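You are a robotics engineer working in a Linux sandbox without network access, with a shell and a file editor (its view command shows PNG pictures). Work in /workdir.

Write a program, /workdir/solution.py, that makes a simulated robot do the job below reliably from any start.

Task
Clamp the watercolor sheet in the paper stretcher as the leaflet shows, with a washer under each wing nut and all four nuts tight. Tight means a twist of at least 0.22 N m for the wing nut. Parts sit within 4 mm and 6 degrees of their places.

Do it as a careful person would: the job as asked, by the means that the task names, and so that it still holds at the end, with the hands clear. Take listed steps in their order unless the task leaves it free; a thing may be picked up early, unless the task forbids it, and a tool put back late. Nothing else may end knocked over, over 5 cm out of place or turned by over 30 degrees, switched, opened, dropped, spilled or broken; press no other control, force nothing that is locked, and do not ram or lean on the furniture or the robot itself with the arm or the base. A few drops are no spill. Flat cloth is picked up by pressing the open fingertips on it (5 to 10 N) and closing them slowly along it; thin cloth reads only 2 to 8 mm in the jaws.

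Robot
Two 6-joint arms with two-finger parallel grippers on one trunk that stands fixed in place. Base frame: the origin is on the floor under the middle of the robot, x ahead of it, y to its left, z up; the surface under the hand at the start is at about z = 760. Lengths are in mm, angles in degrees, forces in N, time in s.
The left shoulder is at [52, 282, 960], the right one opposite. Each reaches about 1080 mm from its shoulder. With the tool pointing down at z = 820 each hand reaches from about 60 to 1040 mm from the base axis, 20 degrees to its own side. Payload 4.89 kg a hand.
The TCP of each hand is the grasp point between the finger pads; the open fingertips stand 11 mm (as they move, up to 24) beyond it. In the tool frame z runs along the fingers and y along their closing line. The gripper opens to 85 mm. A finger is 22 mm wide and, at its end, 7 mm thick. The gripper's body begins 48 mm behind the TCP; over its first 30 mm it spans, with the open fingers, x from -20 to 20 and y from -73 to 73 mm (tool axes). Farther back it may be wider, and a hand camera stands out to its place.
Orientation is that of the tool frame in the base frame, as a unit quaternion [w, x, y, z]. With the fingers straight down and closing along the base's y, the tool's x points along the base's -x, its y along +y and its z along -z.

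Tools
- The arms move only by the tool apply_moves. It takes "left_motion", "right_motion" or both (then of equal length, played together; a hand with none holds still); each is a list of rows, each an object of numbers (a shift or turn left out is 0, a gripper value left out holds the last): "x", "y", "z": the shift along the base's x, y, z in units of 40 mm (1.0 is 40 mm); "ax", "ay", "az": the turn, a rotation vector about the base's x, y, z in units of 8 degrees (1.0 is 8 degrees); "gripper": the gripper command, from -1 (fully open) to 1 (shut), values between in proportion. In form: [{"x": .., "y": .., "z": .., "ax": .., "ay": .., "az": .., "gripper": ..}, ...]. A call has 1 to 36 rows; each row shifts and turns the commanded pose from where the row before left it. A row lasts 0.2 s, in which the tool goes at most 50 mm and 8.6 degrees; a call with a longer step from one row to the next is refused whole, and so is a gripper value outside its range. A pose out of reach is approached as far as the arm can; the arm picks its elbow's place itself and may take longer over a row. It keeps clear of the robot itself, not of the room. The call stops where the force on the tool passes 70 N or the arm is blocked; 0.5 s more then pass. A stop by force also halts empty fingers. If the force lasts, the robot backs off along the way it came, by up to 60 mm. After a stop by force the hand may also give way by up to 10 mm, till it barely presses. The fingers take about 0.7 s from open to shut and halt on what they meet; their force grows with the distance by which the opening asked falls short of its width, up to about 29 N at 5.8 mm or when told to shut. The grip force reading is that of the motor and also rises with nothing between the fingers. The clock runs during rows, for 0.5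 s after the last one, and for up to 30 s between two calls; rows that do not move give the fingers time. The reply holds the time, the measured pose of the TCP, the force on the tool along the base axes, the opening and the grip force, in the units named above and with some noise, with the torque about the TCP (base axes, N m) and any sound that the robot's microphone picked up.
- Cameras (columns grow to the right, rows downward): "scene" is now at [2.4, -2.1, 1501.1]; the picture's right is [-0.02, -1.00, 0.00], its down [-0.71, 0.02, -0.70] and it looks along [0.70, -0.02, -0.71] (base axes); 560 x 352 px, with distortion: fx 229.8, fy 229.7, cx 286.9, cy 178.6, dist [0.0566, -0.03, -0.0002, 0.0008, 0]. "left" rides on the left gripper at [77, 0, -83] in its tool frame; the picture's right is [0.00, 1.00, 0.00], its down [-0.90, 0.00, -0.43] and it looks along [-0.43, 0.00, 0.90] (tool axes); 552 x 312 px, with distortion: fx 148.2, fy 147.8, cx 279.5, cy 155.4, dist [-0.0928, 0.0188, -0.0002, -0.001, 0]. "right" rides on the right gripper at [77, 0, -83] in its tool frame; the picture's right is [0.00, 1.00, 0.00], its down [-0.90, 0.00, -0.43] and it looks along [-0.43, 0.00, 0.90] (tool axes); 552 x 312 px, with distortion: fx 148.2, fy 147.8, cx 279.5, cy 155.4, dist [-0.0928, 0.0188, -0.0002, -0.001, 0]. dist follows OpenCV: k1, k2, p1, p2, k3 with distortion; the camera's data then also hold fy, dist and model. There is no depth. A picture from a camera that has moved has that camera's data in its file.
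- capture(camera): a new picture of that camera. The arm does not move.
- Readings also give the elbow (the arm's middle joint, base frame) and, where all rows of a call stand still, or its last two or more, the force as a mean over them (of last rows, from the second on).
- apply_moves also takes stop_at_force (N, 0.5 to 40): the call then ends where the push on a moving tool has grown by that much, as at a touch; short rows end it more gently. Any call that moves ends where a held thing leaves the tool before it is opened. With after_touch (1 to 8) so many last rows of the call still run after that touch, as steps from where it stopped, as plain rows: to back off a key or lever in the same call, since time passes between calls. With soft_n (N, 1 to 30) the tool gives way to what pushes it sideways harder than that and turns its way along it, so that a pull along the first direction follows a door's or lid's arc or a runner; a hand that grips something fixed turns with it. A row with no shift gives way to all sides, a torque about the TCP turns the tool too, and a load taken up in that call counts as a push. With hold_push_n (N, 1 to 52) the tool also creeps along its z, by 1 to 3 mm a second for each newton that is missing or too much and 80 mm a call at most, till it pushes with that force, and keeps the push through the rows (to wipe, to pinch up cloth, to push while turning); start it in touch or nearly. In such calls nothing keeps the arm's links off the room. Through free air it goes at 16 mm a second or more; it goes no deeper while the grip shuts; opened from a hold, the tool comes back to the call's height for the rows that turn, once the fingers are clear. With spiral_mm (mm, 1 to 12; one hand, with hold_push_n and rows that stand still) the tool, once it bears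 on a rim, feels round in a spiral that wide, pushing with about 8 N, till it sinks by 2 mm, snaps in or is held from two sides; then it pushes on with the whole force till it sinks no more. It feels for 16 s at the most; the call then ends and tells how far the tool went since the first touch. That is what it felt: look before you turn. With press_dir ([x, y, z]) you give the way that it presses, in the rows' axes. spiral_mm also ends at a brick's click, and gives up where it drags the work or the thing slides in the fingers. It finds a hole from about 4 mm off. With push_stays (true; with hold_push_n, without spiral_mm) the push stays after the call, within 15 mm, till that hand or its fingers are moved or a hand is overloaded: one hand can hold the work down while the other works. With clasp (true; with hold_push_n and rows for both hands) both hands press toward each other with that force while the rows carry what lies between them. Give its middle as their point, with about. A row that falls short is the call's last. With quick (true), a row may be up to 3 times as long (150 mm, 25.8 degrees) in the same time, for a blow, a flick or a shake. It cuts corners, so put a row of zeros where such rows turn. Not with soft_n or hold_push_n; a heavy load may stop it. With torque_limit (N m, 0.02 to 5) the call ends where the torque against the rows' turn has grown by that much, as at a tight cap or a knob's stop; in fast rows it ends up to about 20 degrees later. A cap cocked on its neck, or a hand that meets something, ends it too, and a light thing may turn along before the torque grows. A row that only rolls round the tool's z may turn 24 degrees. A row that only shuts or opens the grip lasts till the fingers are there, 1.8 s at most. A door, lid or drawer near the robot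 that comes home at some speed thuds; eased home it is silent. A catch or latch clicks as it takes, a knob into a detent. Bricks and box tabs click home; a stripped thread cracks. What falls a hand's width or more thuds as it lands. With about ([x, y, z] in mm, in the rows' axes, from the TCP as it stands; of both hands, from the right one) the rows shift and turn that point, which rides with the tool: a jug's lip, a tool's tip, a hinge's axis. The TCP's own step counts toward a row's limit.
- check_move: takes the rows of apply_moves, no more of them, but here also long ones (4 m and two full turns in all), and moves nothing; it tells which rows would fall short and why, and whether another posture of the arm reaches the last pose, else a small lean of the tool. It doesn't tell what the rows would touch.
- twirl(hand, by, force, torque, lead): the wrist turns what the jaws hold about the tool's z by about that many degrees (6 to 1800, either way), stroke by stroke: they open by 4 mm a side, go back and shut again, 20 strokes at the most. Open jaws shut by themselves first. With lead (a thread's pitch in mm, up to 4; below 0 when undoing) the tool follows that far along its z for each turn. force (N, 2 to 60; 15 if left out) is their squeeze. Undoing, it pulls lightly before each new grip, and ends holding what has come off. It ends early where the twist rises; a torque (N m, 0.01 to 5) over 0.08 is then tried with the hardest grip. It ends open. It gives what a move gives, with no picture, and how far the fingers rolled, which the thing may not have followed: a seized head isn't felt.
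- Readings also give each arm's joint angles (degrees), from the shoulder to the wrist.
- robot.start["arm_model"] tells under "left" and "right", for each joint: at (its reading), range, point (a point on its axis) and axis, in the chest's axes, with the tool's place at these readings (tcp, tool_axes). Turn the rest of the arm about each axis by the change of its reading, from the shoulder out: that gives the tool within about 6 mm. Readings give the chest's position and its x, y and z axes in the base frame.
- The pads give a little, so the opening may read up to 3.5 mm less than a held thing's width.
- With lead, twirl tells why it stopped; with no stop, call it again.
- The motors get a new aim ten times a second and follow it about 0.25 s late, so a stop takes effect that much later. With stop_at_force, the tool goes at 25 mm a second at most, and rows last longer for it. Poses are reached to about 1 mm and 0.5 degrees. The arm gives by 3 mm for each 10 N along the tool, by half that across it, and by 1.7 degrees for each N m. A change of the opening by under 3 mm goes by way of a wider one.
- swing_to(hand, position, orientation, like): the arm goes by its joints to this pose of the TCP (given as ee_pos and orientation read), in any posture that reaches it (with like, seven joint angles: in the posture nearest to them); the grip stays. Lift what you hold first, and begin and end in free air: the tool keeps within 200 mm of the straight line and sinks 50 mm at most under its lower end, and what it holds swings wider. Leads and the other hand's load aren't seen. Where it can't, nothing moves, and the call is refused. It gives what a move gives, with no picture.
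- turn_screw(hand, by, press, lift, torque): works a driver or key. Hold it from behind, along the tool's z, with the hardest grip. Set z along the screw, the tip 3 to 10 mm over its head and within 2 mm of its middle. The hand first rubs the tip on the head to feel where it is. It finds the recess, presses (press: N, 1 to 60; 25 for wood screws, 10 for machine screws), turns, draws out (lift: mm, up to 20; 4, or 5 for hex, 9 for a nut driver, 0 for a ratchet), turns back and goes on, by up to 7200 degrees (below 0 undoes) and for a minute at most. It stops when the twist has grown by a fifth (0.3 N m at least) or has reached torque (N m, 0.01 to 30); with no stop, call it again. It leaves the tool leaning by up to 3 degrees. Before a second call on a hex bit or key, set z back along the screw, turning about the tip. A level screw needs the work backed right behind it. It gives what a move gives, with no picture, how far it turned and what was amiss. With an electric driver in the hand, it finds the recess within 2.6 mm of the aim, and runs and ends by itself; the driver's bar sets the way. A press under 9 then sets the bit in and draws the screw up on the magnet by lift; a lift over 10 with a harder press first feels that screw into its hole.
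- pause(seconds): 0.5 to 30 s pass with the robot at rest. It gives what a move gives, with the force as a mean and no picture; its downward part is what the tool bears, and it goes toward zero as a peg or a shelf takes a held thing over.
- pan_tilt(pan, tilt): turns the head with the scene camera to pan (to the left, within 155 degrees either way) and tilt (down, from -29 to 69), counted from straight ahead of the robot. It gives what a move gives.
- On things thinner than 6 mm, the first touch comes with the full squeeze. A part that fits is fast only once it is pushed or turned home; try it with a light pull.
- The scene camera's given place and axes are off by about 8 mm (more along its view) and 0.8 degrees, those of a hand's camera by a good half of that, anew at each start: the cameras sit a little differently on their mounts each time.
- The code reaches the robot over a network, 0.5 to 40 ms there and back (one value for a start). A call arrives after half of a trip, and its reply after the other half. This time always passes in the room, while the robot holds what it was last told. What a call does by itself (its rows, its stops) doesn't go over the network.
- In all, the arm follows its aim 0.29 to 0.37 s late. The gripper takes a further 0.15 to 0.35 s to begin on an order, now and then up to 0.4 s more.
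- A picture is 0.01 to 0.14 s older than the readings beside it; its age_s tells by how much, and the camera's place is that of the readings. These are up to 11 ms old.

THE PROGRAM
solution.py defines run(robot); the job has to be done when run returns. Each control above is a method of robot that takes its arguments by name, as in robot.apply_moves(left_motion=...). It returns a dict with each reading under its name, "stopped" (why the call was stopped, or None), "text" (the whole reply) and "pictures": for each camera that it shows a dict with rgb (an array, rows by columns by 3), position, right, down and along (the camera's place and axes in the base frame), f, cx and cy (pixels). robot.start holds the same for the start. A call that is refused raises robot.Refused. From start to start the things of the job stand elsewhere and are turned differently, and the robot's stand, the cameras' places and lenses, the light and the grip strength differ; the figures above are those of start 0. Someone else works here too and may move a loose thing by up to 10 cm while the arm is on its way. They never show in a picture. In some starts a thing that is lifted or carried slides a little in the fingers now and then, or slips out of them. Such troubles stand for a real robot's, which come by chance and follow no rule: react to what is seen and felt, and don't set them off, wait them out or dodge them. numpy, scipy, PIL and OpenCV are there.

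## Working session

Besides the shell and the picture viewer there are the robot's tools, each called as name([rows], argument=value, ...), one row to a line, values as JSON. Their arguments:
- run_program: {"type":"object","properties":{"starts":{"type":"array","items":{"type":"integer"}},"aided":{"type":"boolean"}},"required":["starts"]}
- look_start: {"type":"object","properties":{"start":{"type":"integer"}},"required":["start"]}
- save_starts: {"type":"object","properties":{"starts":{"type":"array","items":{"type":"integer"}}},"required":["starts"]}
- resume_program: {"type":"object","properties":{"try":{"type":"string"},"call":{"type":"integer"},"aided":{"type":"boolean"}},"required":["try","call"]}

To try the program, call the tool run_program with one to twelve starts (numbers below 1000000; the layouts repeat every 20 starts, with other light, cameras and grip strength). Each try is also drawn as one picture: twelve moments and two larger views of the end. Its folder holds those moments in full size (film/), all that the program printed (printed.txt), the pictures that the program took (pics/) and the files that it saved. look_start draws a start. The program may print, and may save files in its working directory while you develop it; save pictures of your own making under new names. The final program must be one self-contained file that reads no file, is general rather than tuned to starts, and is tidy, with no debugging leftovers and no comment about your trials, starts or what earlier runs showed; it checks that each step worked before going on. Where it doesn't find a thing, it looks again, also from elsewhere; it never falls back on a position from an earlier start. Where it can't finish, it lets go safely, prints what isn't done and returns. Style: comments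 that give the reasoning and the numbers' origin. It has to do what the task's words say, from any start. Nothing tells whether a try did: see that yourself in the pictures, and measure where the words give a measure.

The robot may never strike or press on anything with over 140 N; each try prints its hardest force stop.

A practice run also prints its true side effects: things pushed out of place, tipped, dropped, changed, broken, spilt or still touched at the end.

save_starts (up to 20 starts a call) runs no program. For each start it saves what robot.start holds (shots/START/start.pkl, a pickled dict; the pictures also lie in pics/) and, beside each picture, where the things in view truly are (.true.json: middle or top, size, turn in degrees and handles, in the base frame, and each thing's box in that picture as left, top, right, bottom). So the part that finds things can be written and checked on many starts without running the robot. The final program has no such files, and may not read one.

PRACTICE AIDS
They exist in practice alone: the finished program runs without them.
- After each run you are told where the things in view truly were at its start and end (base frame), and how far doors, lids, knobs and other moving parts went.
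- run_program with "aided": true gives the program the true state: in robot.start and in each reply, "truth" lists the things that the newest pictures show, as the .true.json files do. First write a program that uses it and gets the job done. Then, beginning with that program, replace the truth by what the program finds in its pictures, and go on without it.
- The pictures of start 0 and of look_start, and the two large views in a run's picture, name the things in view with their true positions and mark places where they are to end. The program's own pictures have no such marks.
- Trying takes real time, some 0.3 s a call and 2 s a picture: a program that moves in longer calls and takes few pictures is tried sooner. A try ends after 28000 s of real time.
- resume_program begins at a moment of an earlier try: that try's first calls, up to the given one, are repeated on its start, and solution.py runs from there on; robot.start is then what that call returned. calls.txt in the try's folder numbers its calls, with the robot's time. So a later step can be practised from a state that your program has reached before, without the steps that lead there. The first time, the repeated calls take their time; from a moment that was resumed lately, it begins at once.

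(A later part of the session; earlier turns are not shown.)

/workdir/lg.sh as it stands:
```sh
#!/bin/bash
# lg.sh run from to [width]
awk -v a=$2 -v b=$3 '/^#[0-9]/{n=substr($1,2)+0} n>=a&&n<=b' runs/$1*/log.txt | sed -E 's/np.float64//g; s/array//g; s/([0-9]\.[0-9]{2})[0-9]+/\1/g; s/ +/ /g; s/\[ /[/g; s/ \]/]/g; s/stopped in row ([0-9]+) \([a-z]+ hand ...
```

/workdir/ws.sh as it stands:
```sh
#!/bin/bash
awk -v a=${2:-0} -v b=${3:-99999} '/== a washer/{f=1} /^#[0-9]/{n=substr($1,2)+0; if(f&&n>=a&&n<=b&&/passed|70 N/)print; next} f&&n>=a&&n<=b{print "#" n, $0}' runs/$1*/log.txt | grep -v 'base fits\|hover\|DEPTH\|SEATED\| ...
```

run_program(starts=[243,246,252,255,241,244,247,249])

```text
start 243: the program ran to its end; ended at 1214 s after 802 calls; force stops 0; side effects: none; picture: runs/027_start243/film.png
truly, at the start (base frame, mm): paper stretcher middle [688.0, 48.0, 784.0], turned -91.0 degrees; watercolor sheet middle [722.0, 331.0, 785.0], turned -91.0 degrees; short lap bar middle [604.0, -172.0, 783.0], turned -104.0 degrees; long lap bar middle [708.0, -235.0, 783.0], turned -90.0 degrees; short lap bar middle [688.0, -424.0, 767.0], turned -177.0 degrees; long lap bar middle [765.0, -235.0, 783.0], turned -90.0 degrees; nylon washer middle [603.0, 424.0, 777.0], turned -91.0 degrees; nylon washer middle [602.0, 364.0, 777.0], turned -91.0 degrees; nylon washer middle [600.0, 304.0, 777.0], turned -91.0 degrees; nylon washer middle [598.0, 244.0, 777.0], turned -91.0 degrees; wing nut middle [740.0, -386.0, 778.0], turned -9.0 degrees; wing nut middle [531.0, -217.0, 770.0], turned -71.0 degrees; wing nut middle [553.0, -448.0, 770.0], turned 16.0 degrees; wing nut middle [601.0, -339.0, 778.0], turned 45.0 degrees; paper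 rest board middle [685.0, 332.0, 772.0], turned -91.0 degrees; stretcher bar board middle [678.0, -250.0, 768.0], turned -90.0 degrees
truly, at the end (base frame, mm): paper stretcher middle [685.0, 44.0, 784.0], turned -91.0 degrees; watercolor sheet middle [685.0, 43.0, 781.0], turned -91.0 degrees; short lap bar middle [687.0, 137.0, 788.0], turned 179.0 degrees; long lap bar middle [747.0, 42.0, 788.0], turned -91.0 degrees; short lap bar middle [684.0, -49.0, 788.0], turned 179.0 degrees; long lap bar middle [624.0, 46.0, 788.0], turned -91.0 degrees; nylon washer middle [623.0, -46.0, 798.0], turned 66.0 degrees; nylon washer middle [749.0, 134.0, 798.0], turned -69.0 degrees; nylon washer middle [744.0, -50.0, 798.0], turned 128.0 degrees; nylon washer middle [626.0, 138.0, 798.0], turned 120.0 degrees; wing nut middle [740.0, -386.0, 778.0], turned -9.0 degrees; wing nut middle [531.0, -217.0, 770.0], turned -71.0 degrees; wing nut middle [553.0, -448.0, 770.0], turned 16.0 degrees; wing nut middle [601.0, -339.0, 778.0], turned 45.0 degrees; stretcher bar board middle [678.0, -250.0, 768.0], turned -90.0 degrees; paper rest board middle [685.0, 333.0, 772.0], turned -92.0 degrees
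truly, parts that move: watercolour set lid turns from 0 (shut) to 184 (open) degrees: -0 at the start, -0 to -0 on the way, -0 at the end
#228 SETBACK forced drop 2 [768. 176. 760.] 41
#231 SETBACK slipped
#276 SETBACK the fingers do not get down beside the washer
#330 SETBACK the fingers do not get down beside the washer
#439 SETBACK the fingers do not get down beside the washer
#518 SETBACK forced drop 1 [645. -18. 760.] 33
#521 SETBACK slipped
#606 SETBACK forced drop 3 [605. 355. 797.] 59
#609 SETBACK slipped
#655 SETBACK the fingers do not get down beside the washer
#747 SETBACK forced drop 0 [608. 304. 815.] 0
#750 SETBACK slipped
#801 Done: the sheet is clamped and all four wing nuts are tight.

start 246: the program ran to its end; ended at 1086 s after 746 calls; force stops 0; side effects: none; picture: runs/027_start246/film.png
truly, at the start (base frame, mm): paper stretcher middle [687.0, 59.0, 784.0], turned -78.0 degrees; watercolor sheet middle [764.0, 350.0, 785.0], turned -90.0 degrees; short lap bar middle [638.0, -195.0, 783.0], turned -90.0 degrees; long lap bar middle [758.0, -235.0, 783.0], turned -90.0 degrees; short lap bar middle [695.0, -195.0, 783.0], turned -90.0 degrees; long lap bar middle [815.0, -235.0, 783.0], turned -90.0 degrees; nylon washer middle [643.0, 440.0, 777.0], turned -90.0 degrees; nylon washer middle [643.0, 380.0, 777.0], turned -90.0 degrees; nylon washer middle [643.0, 320.0, 777.0], turned -90.0 degrees; nylon washer middle [643.0, 260.0, 777.0], turned -90.0 degrees; wing nut middle [592.0, -179.0, 770.0], turned -155.0 degrees; wing nut middle [608.0, -412.0, 770.0], turned -5.0 degrees; wing nut middle [626.0, -457.0, 770.0], turned 149.0 degrees; wing nut middle [724.0, -490.0, 770.0], turned -40.0 degrees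; paper rest board middle [728.0, 350.0, 772.0], turned -90.0 degrees; stretcher bar board middle [728.0, -250.0, 768.0], turned -90.0 degrees
truly, at the end (base frame, mm): paper stretcher middle [686.0, 58.0, 784.0], turned -78.0 degrees; watercolor sheet middle [687.0, 59.0, 781.0], turned -78.0 degrees; short lap bar middle [666.0, 149.0, 788.0], turned 12.0 degrees; long lap bar middle [625.0, 46.0, 788.0], turned -78.0 degrees; short lap bar middle [705.0, -33.0, 788.0], turned -168.0 degrees; long lap bar middle [745.0, 72.0, 788.0], turned -78.0 degrees; nylon washer middle [646.0, -44.0, 798.0], turned -114.0 degrees; nylon washer middle [726.0, 161.0, 798.0], turned -126.0 degrees; nylon washer middle [764.0, -19.0, 798.0], turned 68.0 degrees; nylon washer middle [606.0, 135.0, 798.0], turned 112.0 degrees; wing nut middle [592.0, -179.0, 770.0], turned -155.0 degrees; wing nut middle [608.0, -412.0, 770.0], turned -5.0 degrees; wing nut middle [626.0, -457.0, 770.0], turned 149.0 degrees; wing nut middle [724.0, -490.0, 770.0], turned -40.0 degrees; stretcher bar board middle [728.0, -250.0, 768.0], turned -90.0 degrees; paper rest board middle [728.0, 351.0, 772.0], turned -90.0 degrees
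truly, parts that move: watercolour set lid turns from 0 (shut) to 184 (open) degrees: -0 at the start, -0 to -0 on the way, -0 at the end
#218 SETBACK forced drop 0 [607. 141. 796.] 0
#221 SETBACK slipped
#328 SETBACK forced drop 1 [664. -15. 760.] 0
#331 SETBACK slipped
#426 SETBACK the fingers do not get down beside the washer
#458 SETBACK the fingers did not get hold of the washer
#575 SETBACK forced drop 2 [773. -55. 760.] 48
#578 SETBACK slipped
#688 SETBACK forced drop 3 [645. 432. 798.] 0
#691 SETBACK slipped
#745 Done: the sheet is clamped and all four wing nuts are tight.

start 252: the program ran to its end; ended at 943 s after 651 calls; force stops 0; side effects: none; picture: runs/027_start252/film.png
truly, at the start (base frame, mm): paper stretcher middle [755.0, 50.0, 784.0], turned -90.0 degrees; watercolor sheet middle [764.0, 350.0, 785.0], turned -90.0 degrees; short lap bar middle [638.0, -195.0, 783.0], turned -90.0 degrees; long lap bar middle [758.0, -235.0, 783.0], turned -90.0 degrees; short lap bar middle [695.0, -195.0, 783.0], turned -90.0 degrees; long lap bar middle [815.0, -235.0, 783.0], turned -90.0 degrees; nylon washer middle [643.0, 440.0, 777.0], turned -90.0 degrees; nylon washer middle [643.0, 380.0, 777.0], turned -90.0 degrees; nylon washer middle [643.0, 320.0, 777.0], turned -90.0 degrees; nylon washer middle [643.0, 260.0, 777.0], turned -90.0 degrees; wing nut middle [685.0, -308.0, 778.0], turned 108.0 degrees; wing nut middle [587.0, -205.0, 770.0], turned -48.0 degrees; wing nut middle [589.0, -52.0, 770.0], turned 76.0 degrees; wing nut middle [672.0, -386.0, 778.0], turned -89.0 degrees; stretcher bar board middle [728.0, -250.0, 768.0], turned -90.0 degrees; paper rest board middle [728.0, 350.0, 772.0], turned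 -90.0 degrees
truly, at the end (base frame, mm): paper stretcher middle [755.0, 50.0, 784.0], turned -90.0 degrees; watercolor sheet middle [755.0, 49.0, 781.0], turned -90.0 degrees; short lap bar middle [756.0, 143.0, 788.0], turned 0.0 degrees; long lap bar middle [817.0, 50.0, 788.0], turned -90.0 degrees; short lap bar middle [755.0, -43.0, 788.0], turned 180.0 degrees; long lap bar middle [694.0, 51.0, 788.0], turned -90.0 degrees; nylon washer middle [694.0, -42.0, 798.0], turned -88.0 degrees; nylon washer middle [816.0, 141.0, 798.0], turned 85.0 degrees; nylon washer middle [815.0, -42.0, 798.0], turned -145.0 degrees; nylon washer middle [694.0, 142.0, 798.0], turned 144.0 degrees; wing nut middle [685.0, -308.0, 778.0], turned 108.0 degrees; wing nut middle [587.0, -205.0, 770.0], turned -48.0 degrees; wing nut middle [589.0, -52.0, 770.0], turned 76.0 degrees; wing nut middle [672.0, -386.0, 778.0], turned -89.0 degrees; stretcher bar board middle [728.0, -250.0, 768.0], turned -90.0 degrees; empty half pan middle [945.0, -435.0, 767.0], turned -108.0 degrees
truly, parts that move: watercolour set lid turns from 0 (shut) to 184 (open) degrees: -0 at the start, -0 to -0 on the way, -0 at the end
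#240 SETBACK forced drop 2 [852. -26. 760.] 0
#243 SETBACK slipped
#314 SETBACK forced drop 3 [638. 312. 797.] 0
#317 SETBACK slipped
#397 SETBACK forced drop 1 [792. -17. 760.] 0
#400 SETBACK slipped
#487 SETBACK the fingers do not get down beside the washer
#600 SETBACK forced drop 0 [667. 219. 810.] 0
#603 SETBACK slipped
#650 Done: the sheet is clamped and all four wing nuts are tight.

start 255: the program ran to its end; ended at 1993 s after 1306 calls; force stops 0; side effects: stretcher washer2 on the floor; picture: runs/027_start255/film.png
truly, at the start (base frame, mm): paper stretcher middle [560.0, 41.0, 784.0], turned 176.0 degrees; watercolor sheet middle [614.0, 300.0, 785.0], turned -90.0 degrees; short lap bar middle [488.0, -245.0, 783.0], turned -90.0 degrees; long lap bar middle [608.0, -285.0, 783.0], turned -90.0 degrees; short lap bar middle [545.0, -245.0, 783.0], turned -90.0 degrees; long lap bar middle [676.0, -267.0, 783.0], turned 79.0 degrees; nylon washer middle [493.0, 390.0, 777.0], turned -90.0 degrees; nylon washer middle [493.0, 330.0, 777.0], turned -90.0 degrees; nylon washer middle [493.0, 270.0, 777.0], turned -90.0 degrees; nylon washer middle [493.0, 210.0, 777.0], turned -90.0 degrees; wing nut middle [623.0, -422.0, 778.0], turned 162.0 degrees; wing nut middle [450.0, -252.0, 770.0], turned 101.0 degrees; wing nut middle [483.0, -484.0, 770.0], turned 15.0 degrees; wing nut middle [475.0, -531.0, 770.0], turned 3.0 degrees; stretcher bar board middle [578.0, -300.0, 768.0], turned -90.0 degrees; paper rest board middle [578.0, 300.0, 772.0], turned -90.0 degrees
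truly, at the end (base frame, mm): paper stretcher middle [561.0, 41.0, 784.0], turned 176.0 degrees; watercolor sheet middle [561.0, 41.0, 781.0], turned 176.0 degrees; short lap bar middle [654.0, 34.0, 788.0], turned -94.0 degrees; long lap bar middle [558.0, -21.0, 788.0], turned 176.0 degrees; short lap bar middle [469.0, 48.0, 788.0], turned -94.0 degrees; long lap bar middle [566.0, 102.0, 788.0], turned -4.0 degrees; nylon washer middle [650.0, -26.0, 798.0], turned -140.0 degrees; nylon washer middle [466.0, -14.0, 798.0], turned -91.0 degrees; nylon washer middle [657.0, 95.0, 798.0], turned 74.0 degrees; wing nut middle [623.0, -422.0, 778.0], turned 162.0 degrees; wing nut middle [450.0, -252.0, 770.0], turned 101.0 degrees; wing nut middle [483.0, -484.0, 770.0], turned 15.0 degrees; wing nut middle [475.0, -531.0, 770.0], turned 3.0 degrees; stretcher bar board middle [578.0, -300.0, 768.0], turned -90.0 degrees; paper rest board middle [578.0, 300.0, 772.0], turned -90.0 degrees; empty half pan middle [795.0, -485.0, 767.0], turned -108.0 degrees
truly, parts that move: watercolour set lid turns from 0 (shut) to 184 (open) degrees: -0 at the start, -0 to -0 on the way, -0 at the end
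#214 SETBACK forced drop 2 [601. 134. 760.] 54
#217 SETBACK slipped
#261 SETBACK the fingers do not get down beside the washer
#323 SETBACK the washer did not lie flat
#430 SETBACK forced drop 0 [471.  38. 800.] 0
#433 SETBACK slipped
#532 SETBACK forced drop 3 [499. 382. 798.] 0
#535 SETBACK slipped
#736 SETBACK the fingers do not get down beside the washer
#798 SETBACK the fingers do not get down beside the washer
#841 SETBACK the fingers did not get hold of the washer
#916 SETBACK the left hand was stopped: stopped in row 3 (left hand): the force on the tool changed by as much as w
#980 SETBACK the fingers do not get down beside the washer
#1044 SETBACK the fingers do not get down beside the washer
#1110 SETBACK the fingers do not get down beside the washer
#1173 SETBACK the fingers do not get down beside the washer
#1236 SETBACK the fingers do not get down beside the washer
#1303 SETBACK the fingers do not get down beside the washer
#1305 Not done: a washer and what follows (the fingers do not get down beside the washer).

start 241: the program ran to its end; ended at 1462 s after 988 calls; force stops 0; side effects: none; picture: runs/027_start241/film.png
truly, at the start (base frame, mm): paper stretcher middle [755.0, 50.0, 784.0], turned -90.0 degrees; watercolor sheet middle [766.0, 354.0, 785.0], turned -93.0 degrees; short lap bar middle [611.0, -127.0, 777.0], turned -88.0 degrees; long lap bar middle [752.0, -219.0, 783.0], turned -93.0 degrees; short lap bar middle [691.0, -176.0, 783.0], turned -93.0 degrees; long lap bar middle [809.0, -222.0, 783.0], turned -93.0 degrees; nylon washer middle [649.0, 450.0, 777.0], turned -93.0 degrees; nylon washer middle [647.0, 390.0, 777.0], turned -93.0 degrees; nylon washer middle [644.0, 330.0, 777.0], turned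 -93.0 degrees; nylon washer middle [641.0, 270.0, 777.0], turned -93.0 degrees; wing nut middle [629.0, -230.0, 778.0], turned -168.0 degrees; wing nut middle [608.0, -430.0, 770.0], turned 136.0 degrees; wing nut middle [659.0, -414.0, 770.0], turned -33.0 degrees; wing nut middle [736.0, -368.0, 778.0], turned 97.0 degrees; stretcher bar board middle [722.0, -233.0, 768.0], turned -93.0 degrees; paper rest board middle [730.0, 356.0, 772.0], turned -93.0 degrees
truly, at the end (base frame, mm): paper stretcher middle [755.0, 48.0, 784.0], turned -89.0 degrees; watercolor sheet middle [754.0, 48.0, 781.0], turned -90.0 degrees; short lap bar middle [755.0, -44.0, 788.0], turned 1.0 degrees; long lap bar middle [693.0, 49.0, 788.0], turned -89.0 degrees; short lap bar middle [753.0, 141.0, 788.0], turned -179.0 degrees; long lap bar middle [817.0, 48.0, 788.0], turned -89.0 degrees; nylon washer middle [815.0, 141.0, 798.0], turned -23.0 degrees; nylon washer middle [818.0, -43.0, 798.0], turned -114.0 degrees; nylon washer middle [693.0, 140.0, 798.0], turned -94.0 degrees; nylon washer middle [695.0, -45.0, 798.0], turned 159.0 degrees; wing nut middle [629.0, -230.0, 778.0], turned -168.0 degrees; wing nut middle [608.0, -430.0, 770.0], turned 136.0 degrees; wing nut middle [659.0, -414.0, 770.0], turned -33.0 degrees; wing nut middle [736.0, -368.0, 778.0], turned 97.0 degrees; stretcher bar board middle [722.0, -233.0, 768.0], turned -93.0 degrees; paper rest board middle [730.0, 357.0, 772.0], turned -93.0 degrees
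truly, parts that move: watercolour set lid turns from 0 (shut) to 184 (open) degrees: -0 at the start, -0 to -0 on the way, -0 at the end
#268 SETBACK forced drop 2 [853. -55. 760.] 0
#271 SETBACK slipped
#298 SETBACK the fingers do not get down beside the washer
#324 SETBACK the fingers do not get down beside the washer
#351 SETBACK the fingers do not get down beside the washer
#421 SETBACK the washer has been moved
#548 SETBACK forced drop 1 [716. 117. 760.] 0
#551 SETBACK slipped
#622 SETBACK the fingers do not get down beside the washer
#705 SETBACK forced drop 3 [651. 440. 798.] 0
#708 SETBACK slipped
#871 SETBACK the fingers do not get down beside the washer
#943 SETBACK forced drop 0 [728. -36. 798.] 0
#946 SETBACK slipped
#987 Done: the sheet is clamped and all four wing nuts are tight.

start 244: the program ran to its end; ended at 1213 s after 845 calls; force stops 0; side effects: none; picture: runs/027_start244/film.png
truly, at the start (base frame, mm): paper stretcher middle [638.0, 49.0, 784.0], turned -91.0 degrees; watercolor sheet middle [666.0, 332.0, 785.0], turned -87.0 degrees; short lap bar middle [500.0, -283.0, 773.0], turned -83.0 degrees; long lap bar middle [658.0, -235.0, 783.0], turned -90.0 degrees; short lap bar middle [595.0, -195.0, 783.0], turned -90.0 degrees; long lap bar middle [731.0, -330.0, 780.0], turned -78.0 degrees; nylon washer middle [541.0, 416.0, 777.0], turned -87.0 degrees; nylon washer middle [544.0, 356.0, 777.0], turned -87.0 degrees; nylon washer middle [547.0, 296.0, 777.0], turned -87.0 degrees; nylon washer middle [550.0, 236.0, 777.0], turned -87.0 degrees; wing nut middle [579.0, -363.0, 778.0], turned 140.0 degrees; wing nut middle [485.0, -170.0, 770.0], turned -93.0 degrees; wing nut middle [626.0, -453.0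, 770.0], turned -83.0 degrees; wing nut middle [530.0, -400.0, 770.0], turned 171.0 degrees; stretcher bar board middle [628.0, -250.0, 768.0], turned -90.0 degrees; paper rest board middle [630.0, 330.0, 772.0], turned -87.0 degrees
truly, at the end (base frame, mm): paper stretcher middle [638.0, 49.0, 784.0], turned -91.0 degrees; watercolor sheet middle [638.0, 50.0, 781.0], turned -91.0 degrees; short lap bar middle [640.0, 142.0, 788.0], turned -1.0 degrees; long lap bar middle [700.0, 48.0, 788.0], turned -91.0 degrees; short lap bar middle [636.0, -44.0, 788.0], turned 179.0 degrees; long lap bar middle [576.0, 49.0, 788.0], turned -91.0 degrees; nylon washer middle [701.0, 139.0, 798.0], turned -87.0 degrees; nylon washer middle [575.0, -42.0, 798.0], turned -168.0 degrees; nylon washer middle [698.0, -44.0, 798.0], turned 98.0 degrees; nylon washer middle [578.0, 142.0, 798.0], turned -138.0 degrees; wing nut middle [579.0, -363.0, 778.0], turned 140.0 degrees; wing nut middle [485.0, -170.0, 770.0], turned -93.0 degrees; wing nut middle [626.0, -453.0, 770.0], turned -83.0 degrees; wing nut middle [530.0, -400.0, 770.0], turned 171.0 degrees; stretcher bar board middle [628.0, -250.0, 768.0], turned -90.0 degrees; paper rest board middle [630.0, 330.0, 772.0], turned -87.0 degrees
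truly, parts that move: watercolour set lid turns from 0 (shut) to 184 (open) degrees: -0 at the start, -0 to -0 on the way, -0 at the end
#229 SETBACK forced drop 2 [737. 149. 760.] 0
#232 SETBACK slipped
#308 SETBACK forced drop 0 [650.  62. 803.] 0
#311 SETBACK slipped
#385 SETBACK forced drop 1 [679. 118. 760.] 31
#388 SETBACK slipped
#612 SETBACK the fingers did not get hold of the washer
#726 SETBACK the fingers do not get down beside the washer
#795 SETBACK forced drop 3 [625.  76. 805.] 0
#798 SETBACK slipped
#844 Done: the sheet is clamped and all four wing nuts are tight.

start 247: the program ran to its end; ended at 1217 s after 849 calls; force stops 0; side effects: none; picture: runs/027_start247/film.png
truly, at the start (base frame, mm): paper stretcher middle [605.0, -100.0, 784.0], turned -90.0 degrees; watercolor sheet middle [623.0, 194.0, 785.0], turned -91.0 degrees; short lap bar middle [487.0, -275.0, 778.0], turned -88.0 degrees; long lap bar middle [608.0, -385.0, 783.0], turned -90.0 degrees; short lap bar middle [545.0, -345.0, 783.0], turned -90.0 degrees; long lap bar middle [665.0, -385.0, 783.0], turned -90.0 degrees; nylon washer middle [503.0, 286.0, 777.0], turned -91.0 degrees; nylon washer middle [502.0, 227.0, 777.0], turned -91.0 degrees; nylon washer middle [501.0, 167.0, 777.0], turned -91.0 degrees; nylon washer middle [500.0, 107.0, 777.0], turned -91.0 degrees; wing nut middle [533.0, -447.0, 778.0], turned 14.0 degrees; wing nut middle [488.0, -649.0, 770.0], turned 26.0 degrees; wing nut middle [598.0, -535.0, 778.0], turned 171.0 degrees; wing nut middle [461.0, -576.0, 770.0], turned -23.0 degrees; paper rest board middle [586.0, 195.0, 772.0], turned -91.0 degrees; stretcher leaflet middle [822.0, -100.0, 895.0], turned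 -90.0 degrees
truly, at the end (base frame, mm): paper stretcher middle [605.0, -99.0, 784.0], turned -90.0 degrees; watercolor sheet middle [605.0, -98.0, 781.0], turned -90.0 degrees; short lap bar middle [605.0, -192.0, 788.0], turned 0.0 degrees; long lap bar middle [543.0, -98.0, 788.0], turned -90.0 degrees; short lap bar middle [604.0, -6.0, 788.0], turned -180.0 degrees; long lap bar middle [667.0, -99.0, 788.0], turned -90.0 degrees; nylon washer middle [544.0, -191.0, 798.0], turned -32.0 degrees; nylon washer middle [665.0, -6.0, 798.0], turned -65.0 degrees; nylon washer middle [667.0, -191.0, 798.0], turned -132.0 degrees; nylon washer middle [544.0, -8.0, 798.0], turned -79.0 degrees; wing nut middle [533.0, -447.0, 778.0], turned 14.0 degrees; wing nut middle [488.0, -649.0, 770.0], turned 26.0 degrees; wing nut middle [598.0, -535.0, 778.0], turned 171.0 degrees; wing nut middle [461.0, -576.0, 770.0], turned -23.0 degrees; stretcher bar board middle [578.0, -400.0, 768.0], turned -90.0 degrees; paper rest board middle [586.0, 196.0, 772.0], turned -91.0 degrees
truly, parts that move: watercolour set lid turns from 0 (shut) to 184 (open) degrees: -0 at the start, -0 to -0 on the way, -0 at the end
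#102 SETBACK the right hand was stopped: stopped in row 4 (right hand): the held thing left the tool; the commanded
#253 SETBACK forced drop 2 [640.  31. 760.] 61
#256 SETBACK slipped
#363 SETBACK forced drop 0 [ 636. -125.  800.] 0
#366 SETBACK slipped
#437 SETBACK forced drop 1 [640. -36. 760.] 53
#440 SETBACK slipped
#485 SETBACK the fingers do not get down beside the washer
#592 SETBACK the fingers do not get down beside the washer
#668 SETBACK the fingers do not get down beside the washer
#763 SETBACK forced drop 3 [499. 273. 798.] 43
#766 SETBACK slipped
#801 SETBACK the fingers did not get hold of the washer
#848 Done: the sheet is clamped and all four wing nuts are tight.

start 249: the program ran to its end; ended at 1140 s after 762 calls; force stops 0; side effects: none; picture: runs/027_start249/film.png
truly, at the start (base frame, mm): paper stretcher middle [631.0, -26.0, 784.0], turned -89.0 degrees; watercolor sheet middle [664.0, 250.0, 785.0], turned -90.0 degrees; short lap bar middle [506.0, -273.0, 777.0], turned -72.0 degrees; long lap bar middle [658.0, -335.0, 783.0], turned -90.0 degrees; short lap bar middle [677.0, -199.0, 771.0], turned 1.0 degrees; long lap bar middle [734.0, -436.0, 775.0], turned -110.0 degrees; nylon washer middle [543.0, 340.0, 777.0], turned -90.0 degrees; nylon washer middle [543.0, 280.0, 777.0], turned -90.0 degrees; nylon washer middle [543.0, 220.0, 777.0], turned -90.0 degrees; nylon washer middle [543.0, 160.0, 777.0], turned -90.0 degrees; wing nut middle [658.0, -529.0, 770.0], turned -73.0 degrees; wing nut middle [487.0, -447.0, 770.0], turned 44.0 degrees; wing nut middle [548.0, -466.0, 778.0], turned -83.0 degrees; wing nut middle [607.0, -555.0, 770.0], turned -115.0 degrees; stretcher bar board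 middle [628.0, -350.0, 768.0], turned -90.0 degrees; paper rest board middle [628.0, 250.0, 772.0], turned -90.0 degrees
truly, at the end (base frame, mm): paper stretcher middle [631.0, -26.0, 784.0], turned -89.0 degrees; watercolor sheet middle [631.0, -24.0, 781.0], turned -89.0 degrees; short lap bar middle [629.0, 66.0, 788.0], turned 1.0 degrees; long lap bar middle [569.0, -26.0, 788.0], turned -89.0 degrees; short lap bar middle [632.0, -118.0, 788.0], turned 1.0 degrees; long lap bar middle [691.0, -25.0, 788.0], turned -89.0 degrees; nylon washer middle [571.0, -118.0, 798.0], turned -112.0 degrees; nylon washer middle [690.0, 68.0, 798.0], turned 22.0 degrees; nylon washer middle [693.0, -116.0, 798.0], turned -102.0 degrees; nylon washer middle [568.0, 65.0, 798.0], turned 45.0 degrees; wing nut middle [658.0, -529.0, 770.0], turned -73.0 degrees; wing nut middle [487.0, -447.0, 770.0], turned 44.0 degrees; wing nut middle [548.0, -466.0, 778.0], turned -83.0 degrees; wing nut middle [607.0, -555.0, 770.0], turned -115.0 degrees; stretcher bar board middle [628.0, -350.0, 768.0], turned -90.0 degrees; paper rest board middle [627.0, 248.0, 772.0], turned -90.0 degrees
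truly, parts that move: watercolour set lid turns from 0 (shut) to 184 (open) degrees: -0 at the start, -0 to -0 on the way, -0 at the end
#249 SETBACK forced drop 3 [545. 151. 798.] 0
#252 SETBACK slipped
#323 SETBACK forced drop 2 [ 730. -123.  760.] 32
#326 SETBACK slipped
#413 SETBACK forced drop 1 [669.  45. 760.] 0
#416 SETBACK slipped
#466 SETBACK the fingers do not get down beside the washer
#508 SETBACK the fingers did not get hold of the washer
#581 SETBACK the fingers did not get hold of the washer
#708 SETBACK forced drop 0 [556. 123. 810.] 0
#711 SETBACK slipped
#761 Done: the sheet is clamped and all four wing nuts are tight.
```

```bash
cd /workdir; ./ws.sh 027_start255 525 1000 150 | grep -v "stray"; echo; ./ws.sh 027_start241 260 500 150 | grep -v stray; echo; ./ws.sh 027_start244 380 740 150| grep -v stray
```

```text
#532 SETBACK forced drop 3 [499 382 798] 0
#546 changes [[529., 350, 782], 0.078, 0, [494., 389, 782], 0.07, 1, [415., 452, 798], 0.03, 0, [704., -26, 782], 0.029, 0, [704., 8, 782], 0.028, 0, 
#557 locate washer [528 350 782. ] -> [528.91, 351, 769 ], 0.0, 0.0
#577 SPIRAL 10.3 [-0 0]
#583 CHECK washer 0.98 [0 0 0. ] True
#583 == a washer
#589 == a washer
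#595 changes [[647., 94, 798], 0.074, 0, [494., 389, 782], 0.073, 0, [494., 328, 766], 0.07, 0, [494., 208, 782], 0.067, 0, [494., 269, 782], 0.065, 0
#606 locate washer [647 93 798. ] -> [656.71, 96, 794 ], 0.0, 0.0
#618 locate washer [494 389 782. ] -> None
#630 locate washer [494 327 766. ] -> None
#642 locate washer [494 207 782. ] -> None
#654 locate washer [494 269 782. ] -> None
#667 locate washer [672 -11 766. ] -> None
#679 locate washer [666 83 766. ] -> [657.61, 96, 796 ], 0.0, 0.0
#691 locate washer [672 44 766. ] -> None
#703 locate washer [669 -33 766. ] -> None
#715 locate washer [449 -12 766. ] -> [464.71, -13, 794 ], 0.0, 0.0
#732 locate washer [742 200 760. ] -> [721.91, 193 , 765], 30.0, 52.7
#736 SETBACK the fingers do not get down beside the washer
#748 changes [[ 496., -199, 798], 0.04, 0, [415., 89, 782], 0.021, 0, [434., 424, 798], 0.02, 0, [704., 341, 798], 0.02, 0, [415., -76, 798], 0.019, 0
#757 locate washer [ 495 -198 798. ] -> None
#768 locate washer [414 89 782. ] -> None
#778 locate washer [434 423 798. ] -> None
#789 locate washer [721 193 765] -> [720.62, 189 , 765 ], 0.0, 53.0
#798 SETBACK the fingers do not get down beside the washer
#810 changes [[ 494., -199, 798], 0.031, 0, [704., 77, 782], 0.029, 0, [688., 95, 798], 0.027, 0, [415., 454, 798], 0.025, 0, [704., 43, 782], 0.023, 
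#821 locate washer [ 494 -198 798. ] -> None
#832 locate washer [704 77 782. ] -> [696.41, 67, 759 ], 0.0, 0.0
#841 SETBACK the fingers did not get hold of the washer
#852 changes [[ 496., -199, 798], 0.056, 0, [415., 127, 782], 0.036, 0, [542., -35, 766], 0.028, 0, [415., 89, 782], 0.027, 0, [704., 109, 782], 0.023
#863 locate washer [ 495 -198 798. ] -> None
#874 locate washer [414 126 782. ] -> None
#886 locate washer [542 -35 766. ] -> None
#898 locate washer [696 67 759.3 ] -> None
#911 locate washer [720 189 765.5 ] -> [754.15, 212 , 775 ], 0.0, 0.0
#916 SETBACK the left hand was stopped: stopped in row 3 left hand: the force on the tool changed by as much as was asked; the commanded pose now lies
#928 changes [[704., 106, 782], 0.068, 0, [704., 184, 782], 0.056, 0, [704., 134, 782], 0.054, 0, [688., 1, 798], 0.05, 0, [688., 169, 798], 0.05, 0, 
#940 locate washer [704 105 782. ] -> None
#953 locate washer [704 183 782. ] -> None
#966 locate washer [704 134 782. ] -> None
#973 locate washer [754 212 775. ] -> [745.98, 202, 775 ], 0.0, 0.0
#980 SETBACK the fingers do not get down beside the washer
#992 changes [[704., 106, 782], 0.057, 0, [688., 2, 798], 0.054, 0, [688., 175, 798], 0.052, 0, [704., 194, 798], 0.045, 0, [704., 134, 782], 0.044, 0

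#268 SETBACK forced drop 2 [853 -55 760] 0
#282 changes [[833., -5, 798], 0.078, 0, [650., 264, 766], 0.067, 1, [867., -15, 766], 0.056, 0, [864., 13, 766], 0.053, 0, [830., 66, 798], 0.046, 0,
#292 locate washer [832 -4 798. ] -> [849.97, -1, 765 ], 0.0, 23.0
#298 SETBACK the fingers do not get down beside the washer
#309 changes [[650., 264, 766], 0.069, 1, [834., -5, 798], 0.061, 0, [839., -90, 798], 0.049, 0, [861., -2, 766], 0.048, 1, [ 696., -147, 766], 0.048,
#319 locate washer [834 -4 798. ] -> [850.58, -2, 765], 0.0, 28.4
#324 SETBACK the fingers do not get down beside the washer
#335 changes [[650., 264, 766], 0.068, 1, [834., -5, 798], 0.058, 0, [837., -92, 798], 0.058, 0, [861., -2, 766], 0.049, 2, [851., 126, 782], 0.047, 0
#344 locate washer [834 -4 798. ] -> [851.28, -2, 764], 0.0, 28.4
#351 SETBACK the fingers do not get down beside the washer
#362 changes [[650., 264, 766], 0.067, 1, [834., -6, 798], 0.057, 0, [839., -92, 798], 0.054, 0, [867., 235, 782], 0.05, 0, [855., 15, 766], 0.047, 0,
#371 locate washer [834 -6 798. ] -> None
#380 locate washer [838 -91 798. ] -> None
#392 locate washer [867 235 782. ] -> None
#405 locate washer [851 -2 764] -> None
#417 locate washer [850 -2 765] -> [890.41, -41, 775 ], 0.0, 0.0
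#421 SETBACK the washer has been moved
#432 changes [[650., 264, 766], 0.066, 1, [833., -5, 798], 0.056, 0, [837., 129, 798], 0.052, 0, [ 696., -147, 766], 0.052, 0, [578., 3, 798], 0.051, 
#442 locate washer [832 -4 798. ] -> None
#453 locate washer [837 128 798. ] -> None
#466 locate washer [ 696 -147 766. ] -> None
#478 locate washer [890 -41 775. ] -> None
#490 locate washer [849 -1 765.4 ] -> None
#497 locate washer [644 330 775. ] -> [644.05, 331, 775 ], 0.0, 0.0

#385 SETBACK forced drop 1 [679 118 760] 31
#399 changes [[478., -93, 798], 0.077, 0, [544., 354, 766], 0.069, 1, [478., 160, 798], 0.062, 0, [478., 120, 798], 0.061, 0, [768., 324, 782], 0.051,
#408 locate washer [478 -93 798. ] -> None
#418 locate washer [478 160 798. ] -> None
#429 locate washer [478 119 798. ] -> None
#435 locate washer [541 416 775. ] -> [541.09, 416, 775 ], 0.0, 0.0
#459 CHECK washer 0.76 [ 0 -0 0. ] True
#459 == a washer
#465 == a washer
#471 changes [[558., 228, 766], 0.068, 0, [555., 291, 766], 0.065, 0, [550., 409, 766], 0.064, 0, [546., 352, 766], 0.064, 0, [714., -54, 766], 0.061,
#482 locate washer [557 227 766. ] -> None
#494 locate washer [554 290 766. ] -> None
#506 locate washer [550 409 766. ] -> None
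#518 locate washer [545 352 766. ] -> None
#531 locate washer [713 -54 766. ] -> [697.01, -45, 794 ], 0.0, 0.0
#543 locate washer [716 -31 766. ] -> [699.31, -44, 794 ], 0.0, 0.0
#555 locate washer [718 134 782. ] -> [700.81, 138, 795 ], 0.0, 0.0
#567 locate washer [608 101 782. ] -> [606.71, 101, 780 ], 0.0, 0.0
#578 BLOCKED [-0 -0 6]
#587 BLOCKED [ 0 -0 15]
#592 BLOCKED [-0 0 14]
#603 BLOCKED [-0 -0 15]
#612 SETBACK the fingers did not get hold of the washer
#623 changes [[610., 111, 766], 0.048, 1, [753., 358, 766], 0.038, 0, [730., 363, 798], 0.037, 0, [478., 148, 798], 0.029, 0, [478., 79, 798], 0.028, 
#634 locate washer [752 358 766. ] -> None
#644 locate washer [730 362 798. ] -> None
#655 locate washer [478 148 798. ] -> None
#666 locate washer [606 101 780.8 ] -> [607.41, 105, 781 ], 0.0, 0.0
#676 BLOCKED [ 0 -0 7]
#683 BLOCKED [-0 -1 14]
#694 BLOCKED [ 0 0 13]
#704 BLOCKED [-2 -0 14]
#713 BLOCKED [-0 0 8]
#720 BLOCKED [ 0 0 14]
#726 SETBACK the fingers do not get down beside the washer
#737 changes [[478., -36, 798], 0.075, 0, [478., -87, 798], 0.064, 0, [478., -2, 798], 0.052, 0, [ 478., -119, 798], 0.05, 0, [ 478., -191, 798], 0.04
```

```bash
cd /workdir && ./ws.sh 027_start255 210 440 170; ./lg.sh 027_start255 254 261 150; ./lg.sh 027_start255 305 324 150
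```

```text
#214 SETBACK forced drop 2 [601 134 760] 54
#228 changes [[616., 157, 766], 0.071, 0, [494., 209, 782], 0.062, 1, [704., 397, 798], 0.045, 0, [ 494., -199, 798], 0.036, 0, [704., 190, 782], 0.034, 0, [505., 190, 79
#240 stray 0.38 [614 154 763.9 ] 0.46 [614 155 765] 21
#240 locate washer [615 156 766. ] -> [614.59, 156, 763], -133.2, 20.8
#249 BLOCKED [0 0 6]
#256 BLOCKED [-0 0 6]
#261 SETBACK the fingers do not get down beside the washer
#272 changes [[494., 209, 782], 0.069, 1, [616., 157, 766], 0.067, 1, [704., 185, 782], 0.034, 0, [505., 190, 798], 0.033, 0, [599., 142, 782], 0.026, 0, [598., 119, 798]
#283 stray 0.05 [493 207 763.2 ] 0.07 [497 208 768] 60
#283 locate washer [494 209 782. ] -> None
#295 stray 0.0 [718 176 797.3 ] 0.05 [721 188 770.5 ] 48
#295 locate washer [704 185 782. ] -> None
#308 stray 0.39 [614 154 763.9 ] 0.45 [613 155 766] 21
#308 locate washer [615 156 766. ] -> [613.79, 156, 764], -133.2, 20.8
#321 STAND [-0 -0 2]
#323 SETBACK the washer did not lie flat
#334 changes [[494., 209, 782], 0.064, 1, [415., -62, 782], 0.054, 0, [563., 56, 766], 0.046, 0, [415., 454, 798], 0.045, 0, [509., -35, 782], 0.036, 0, [505., 190, 798],
#346 stray 0.03 [424 -78 769.8 ] 0.09 [425 -77 770] 65
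#346 locate washer [414 -62 782. ] -> None
#358 stray 0.45 [560 57 784. ] 0.47 [560 57 783] 5
#358 locate washer [563 56 766. ] -> [560.71, 57, 781 ], 0.0, 0.0
#373 SPIRAL 11.5 [-0 -0]
#379 CHECK washer 0.85 [0 0 0. ] True
#379 == a washer
#386 == a washer
#398 stray 0.01 [568 69 771.2 ] 0.04 [545 37 802] 75
#398 locate washer [561 54 780.8 ] -> None
#410 stray 0.03 [621 142 761.1 ] 0.05 [605 159 770] 70
#410 locate washer [614 156 763] -> None
#417 locate washer [493 269 775. ] -> [492.28, 270, 775 ], 0.0, 0.0
#430 SETBACK forced drop 0 [471 38 800] 0
#254 t416 r n3 [614.4 155.4 800.] yaw 91.3 lean 0.0 F [1.1 -0.2 0.1] T [-0.01 0. 0.01] w 32.6 {saf6} 
#255 t418 r n4 [615.5 156. 791.2] yaw 91.3 lean 0.0 F [-0.4 -0.7 0.3] T [-0.01 0. 0.] w 32.6 {saf5} STOP4 touch
#256 t419 r n1 [614.3 156.3 792.2] yaw 91.3 lean 0.0 F [-0.1 1.4 -0.3] T [0. 0.03 -0.01] w 32.6 
BLOCKED [-0.31 0.86 6.35]
#257 t420 r n2 [615. 154.2 867.4] yaw 91.3 lean 0.2 F [-0.7 -0.4 0.2] T [0.05 0.01 -0.05] w 32.6 
#258 t423 r n13 [616.3 153.1 831.3] yaw -4.0 lean 0.4 F [-0.1 -0.7 0.2] T [-0.01 -0.03 0.01] w 0.1 
#259 t424 r n3 [616.5 152.4 823.] yaw -4.0 lean 0.4 F [-0.1 -0.2 0.5] T [0.03 -0.01 -0.05] w 0.1 {saf6} 
#260 t428 r n15 [616.5 152.5 796.1] yaw -3.4 lean 0.4 F [0.6 0.1 0.] T [0.07 0. 0.01] w 0.1 {saf3} STOP15 touch
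#261 t431 r n9 [625. 136.3 789.1] yaw -3.6 lean 0.5 F [-0.4 0.1 0.4] T [0.01 0.01 -0.01] w 0.1 {'hold_push_n': 2} 
SETBACK the fingers do not get down beside the washer
#305 look right
#306 t493 r n1 [584.1 156.8 867.7] yaw 0.2 lean 0.3 F [-0.5 -0.5 -0.3] T [-0.01 0.01 0.] w 31.6 
#307 t494 r n4 [668.7 244.3 834.] yaw -0.2 lean 0.2 F [0.2 -0.4 0.2] T [0. -0.01 -0.01] w 31.6 
#308 look right
 stray 0.39 [614.51 154.84 763.9] 0.45 [613.81 155.54 766.49] 21
locate washer [615.91 156.84 766.] -> (([613.79, 156.43, 764.15]), -133.2, 20.8)
#309 t499 r n1 [668.7 244.3 867.2] yaw -0.2 lean 0.2 F [-0.2 -0.5 0.3] T [-0.02 0.01 -0.01] w 31.6 
#310 t503 r n13 [613.4 147.3 848.4] yaw 91.1 lean 0.2 F [-0.2 -0.3 0.5] T [0.01 0.01 0.] w 31.6 
#311 t504 r n1 [613.7 149.2 816.8] yaw 91.1 lean 0.1 F [0.5 -0.1 -0.3] T [0.03 0.02 -0.03] w 31.6 {saf6} 
#312 look right
take washer [-0.05 -0.3 0.05] 0.77
#313 t506 r n3 [613.5 148.1 800.1] yaw 91.1 lean 0.1 F [-0.5 0.6 -0.3] T [0.04 0. -0.01] w 31.6 {saf6} 
#314 t507 r n4 [614.6 148.4 787.2] yaw 91.5 lean 0.2 F [-0.1 -2.3 0.7] T [-0.02 0.01 -0.03] w 31.6 {saf5} 
#315 t508 r n1 [614.5 148.3 787.2] yaw 91.5 lean 0.3 F [0.3 0.6 -0.8] T [0.01 -0.03 -0.01] w 18.6 
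#316 t510 r n3 [614.6 148.5 811.7] yaw 91.5 lean 0.3 F [-0.2 -0.3 0.1] T [-0.02 0. -0.01] w 18.6 
#317 t511 r n2 [614.2 149. 867.2] yaw 91.5 lean 0.3 F [0. -0.1 0.6] T [0.01 -0.01 0.01] w 18.6 
#318 t516 r n25 [561.5 52.3 865.1] yaw -93.8 lean 0.3 F [-0.2 -0.6 0.7] T [-0.03 -0.01 0.] w 18.6 
#319 t518 r n3 [562.1 54.7 845.4] yaw -93.8 lean 20.8 F [0.3 -0.2 0.] T [-0.01 -0.02 0.01] w 18.6 
#320 t520 r n4 [562.1 53.5 813.7] yaw -93.8 lean 20.8 F [0. 1. 0.5] T [0. 0. 0.] w 18.6 {saf6} 
#321 t522 r n9 [561.2 53.8 807.8] yaw -93.8 lean 20.7 F [0.5 -0.3 0.3] T [-0.01 -0.02 0.01] w 18.6 {saf3} STOP8 touch
STAND [-0.31 -0.17 2.57]
#322 t523 r n1 [561.1 53.8 807.7] yaw -93.8 lean 20.7 F [-1.2 0.1 0.3] T [0.01 -0.01 -0.02] w 32.9 
#323 t524 r n5 [561.5 43.5 845.4] yaw -93.8 lean 20.8 F [0.1 -0.6 -0.9] T [0.03 -0.02 -0.03] w 32.9 
SETBACK the washer did not lie flat
#324 t526 r n4 [560.6 34. 868.7] yaw -93.8 lean 20.8 F [-0.4 -0.6 -0.6] T [0.01 -0.01 0.02] w 32.9 
```

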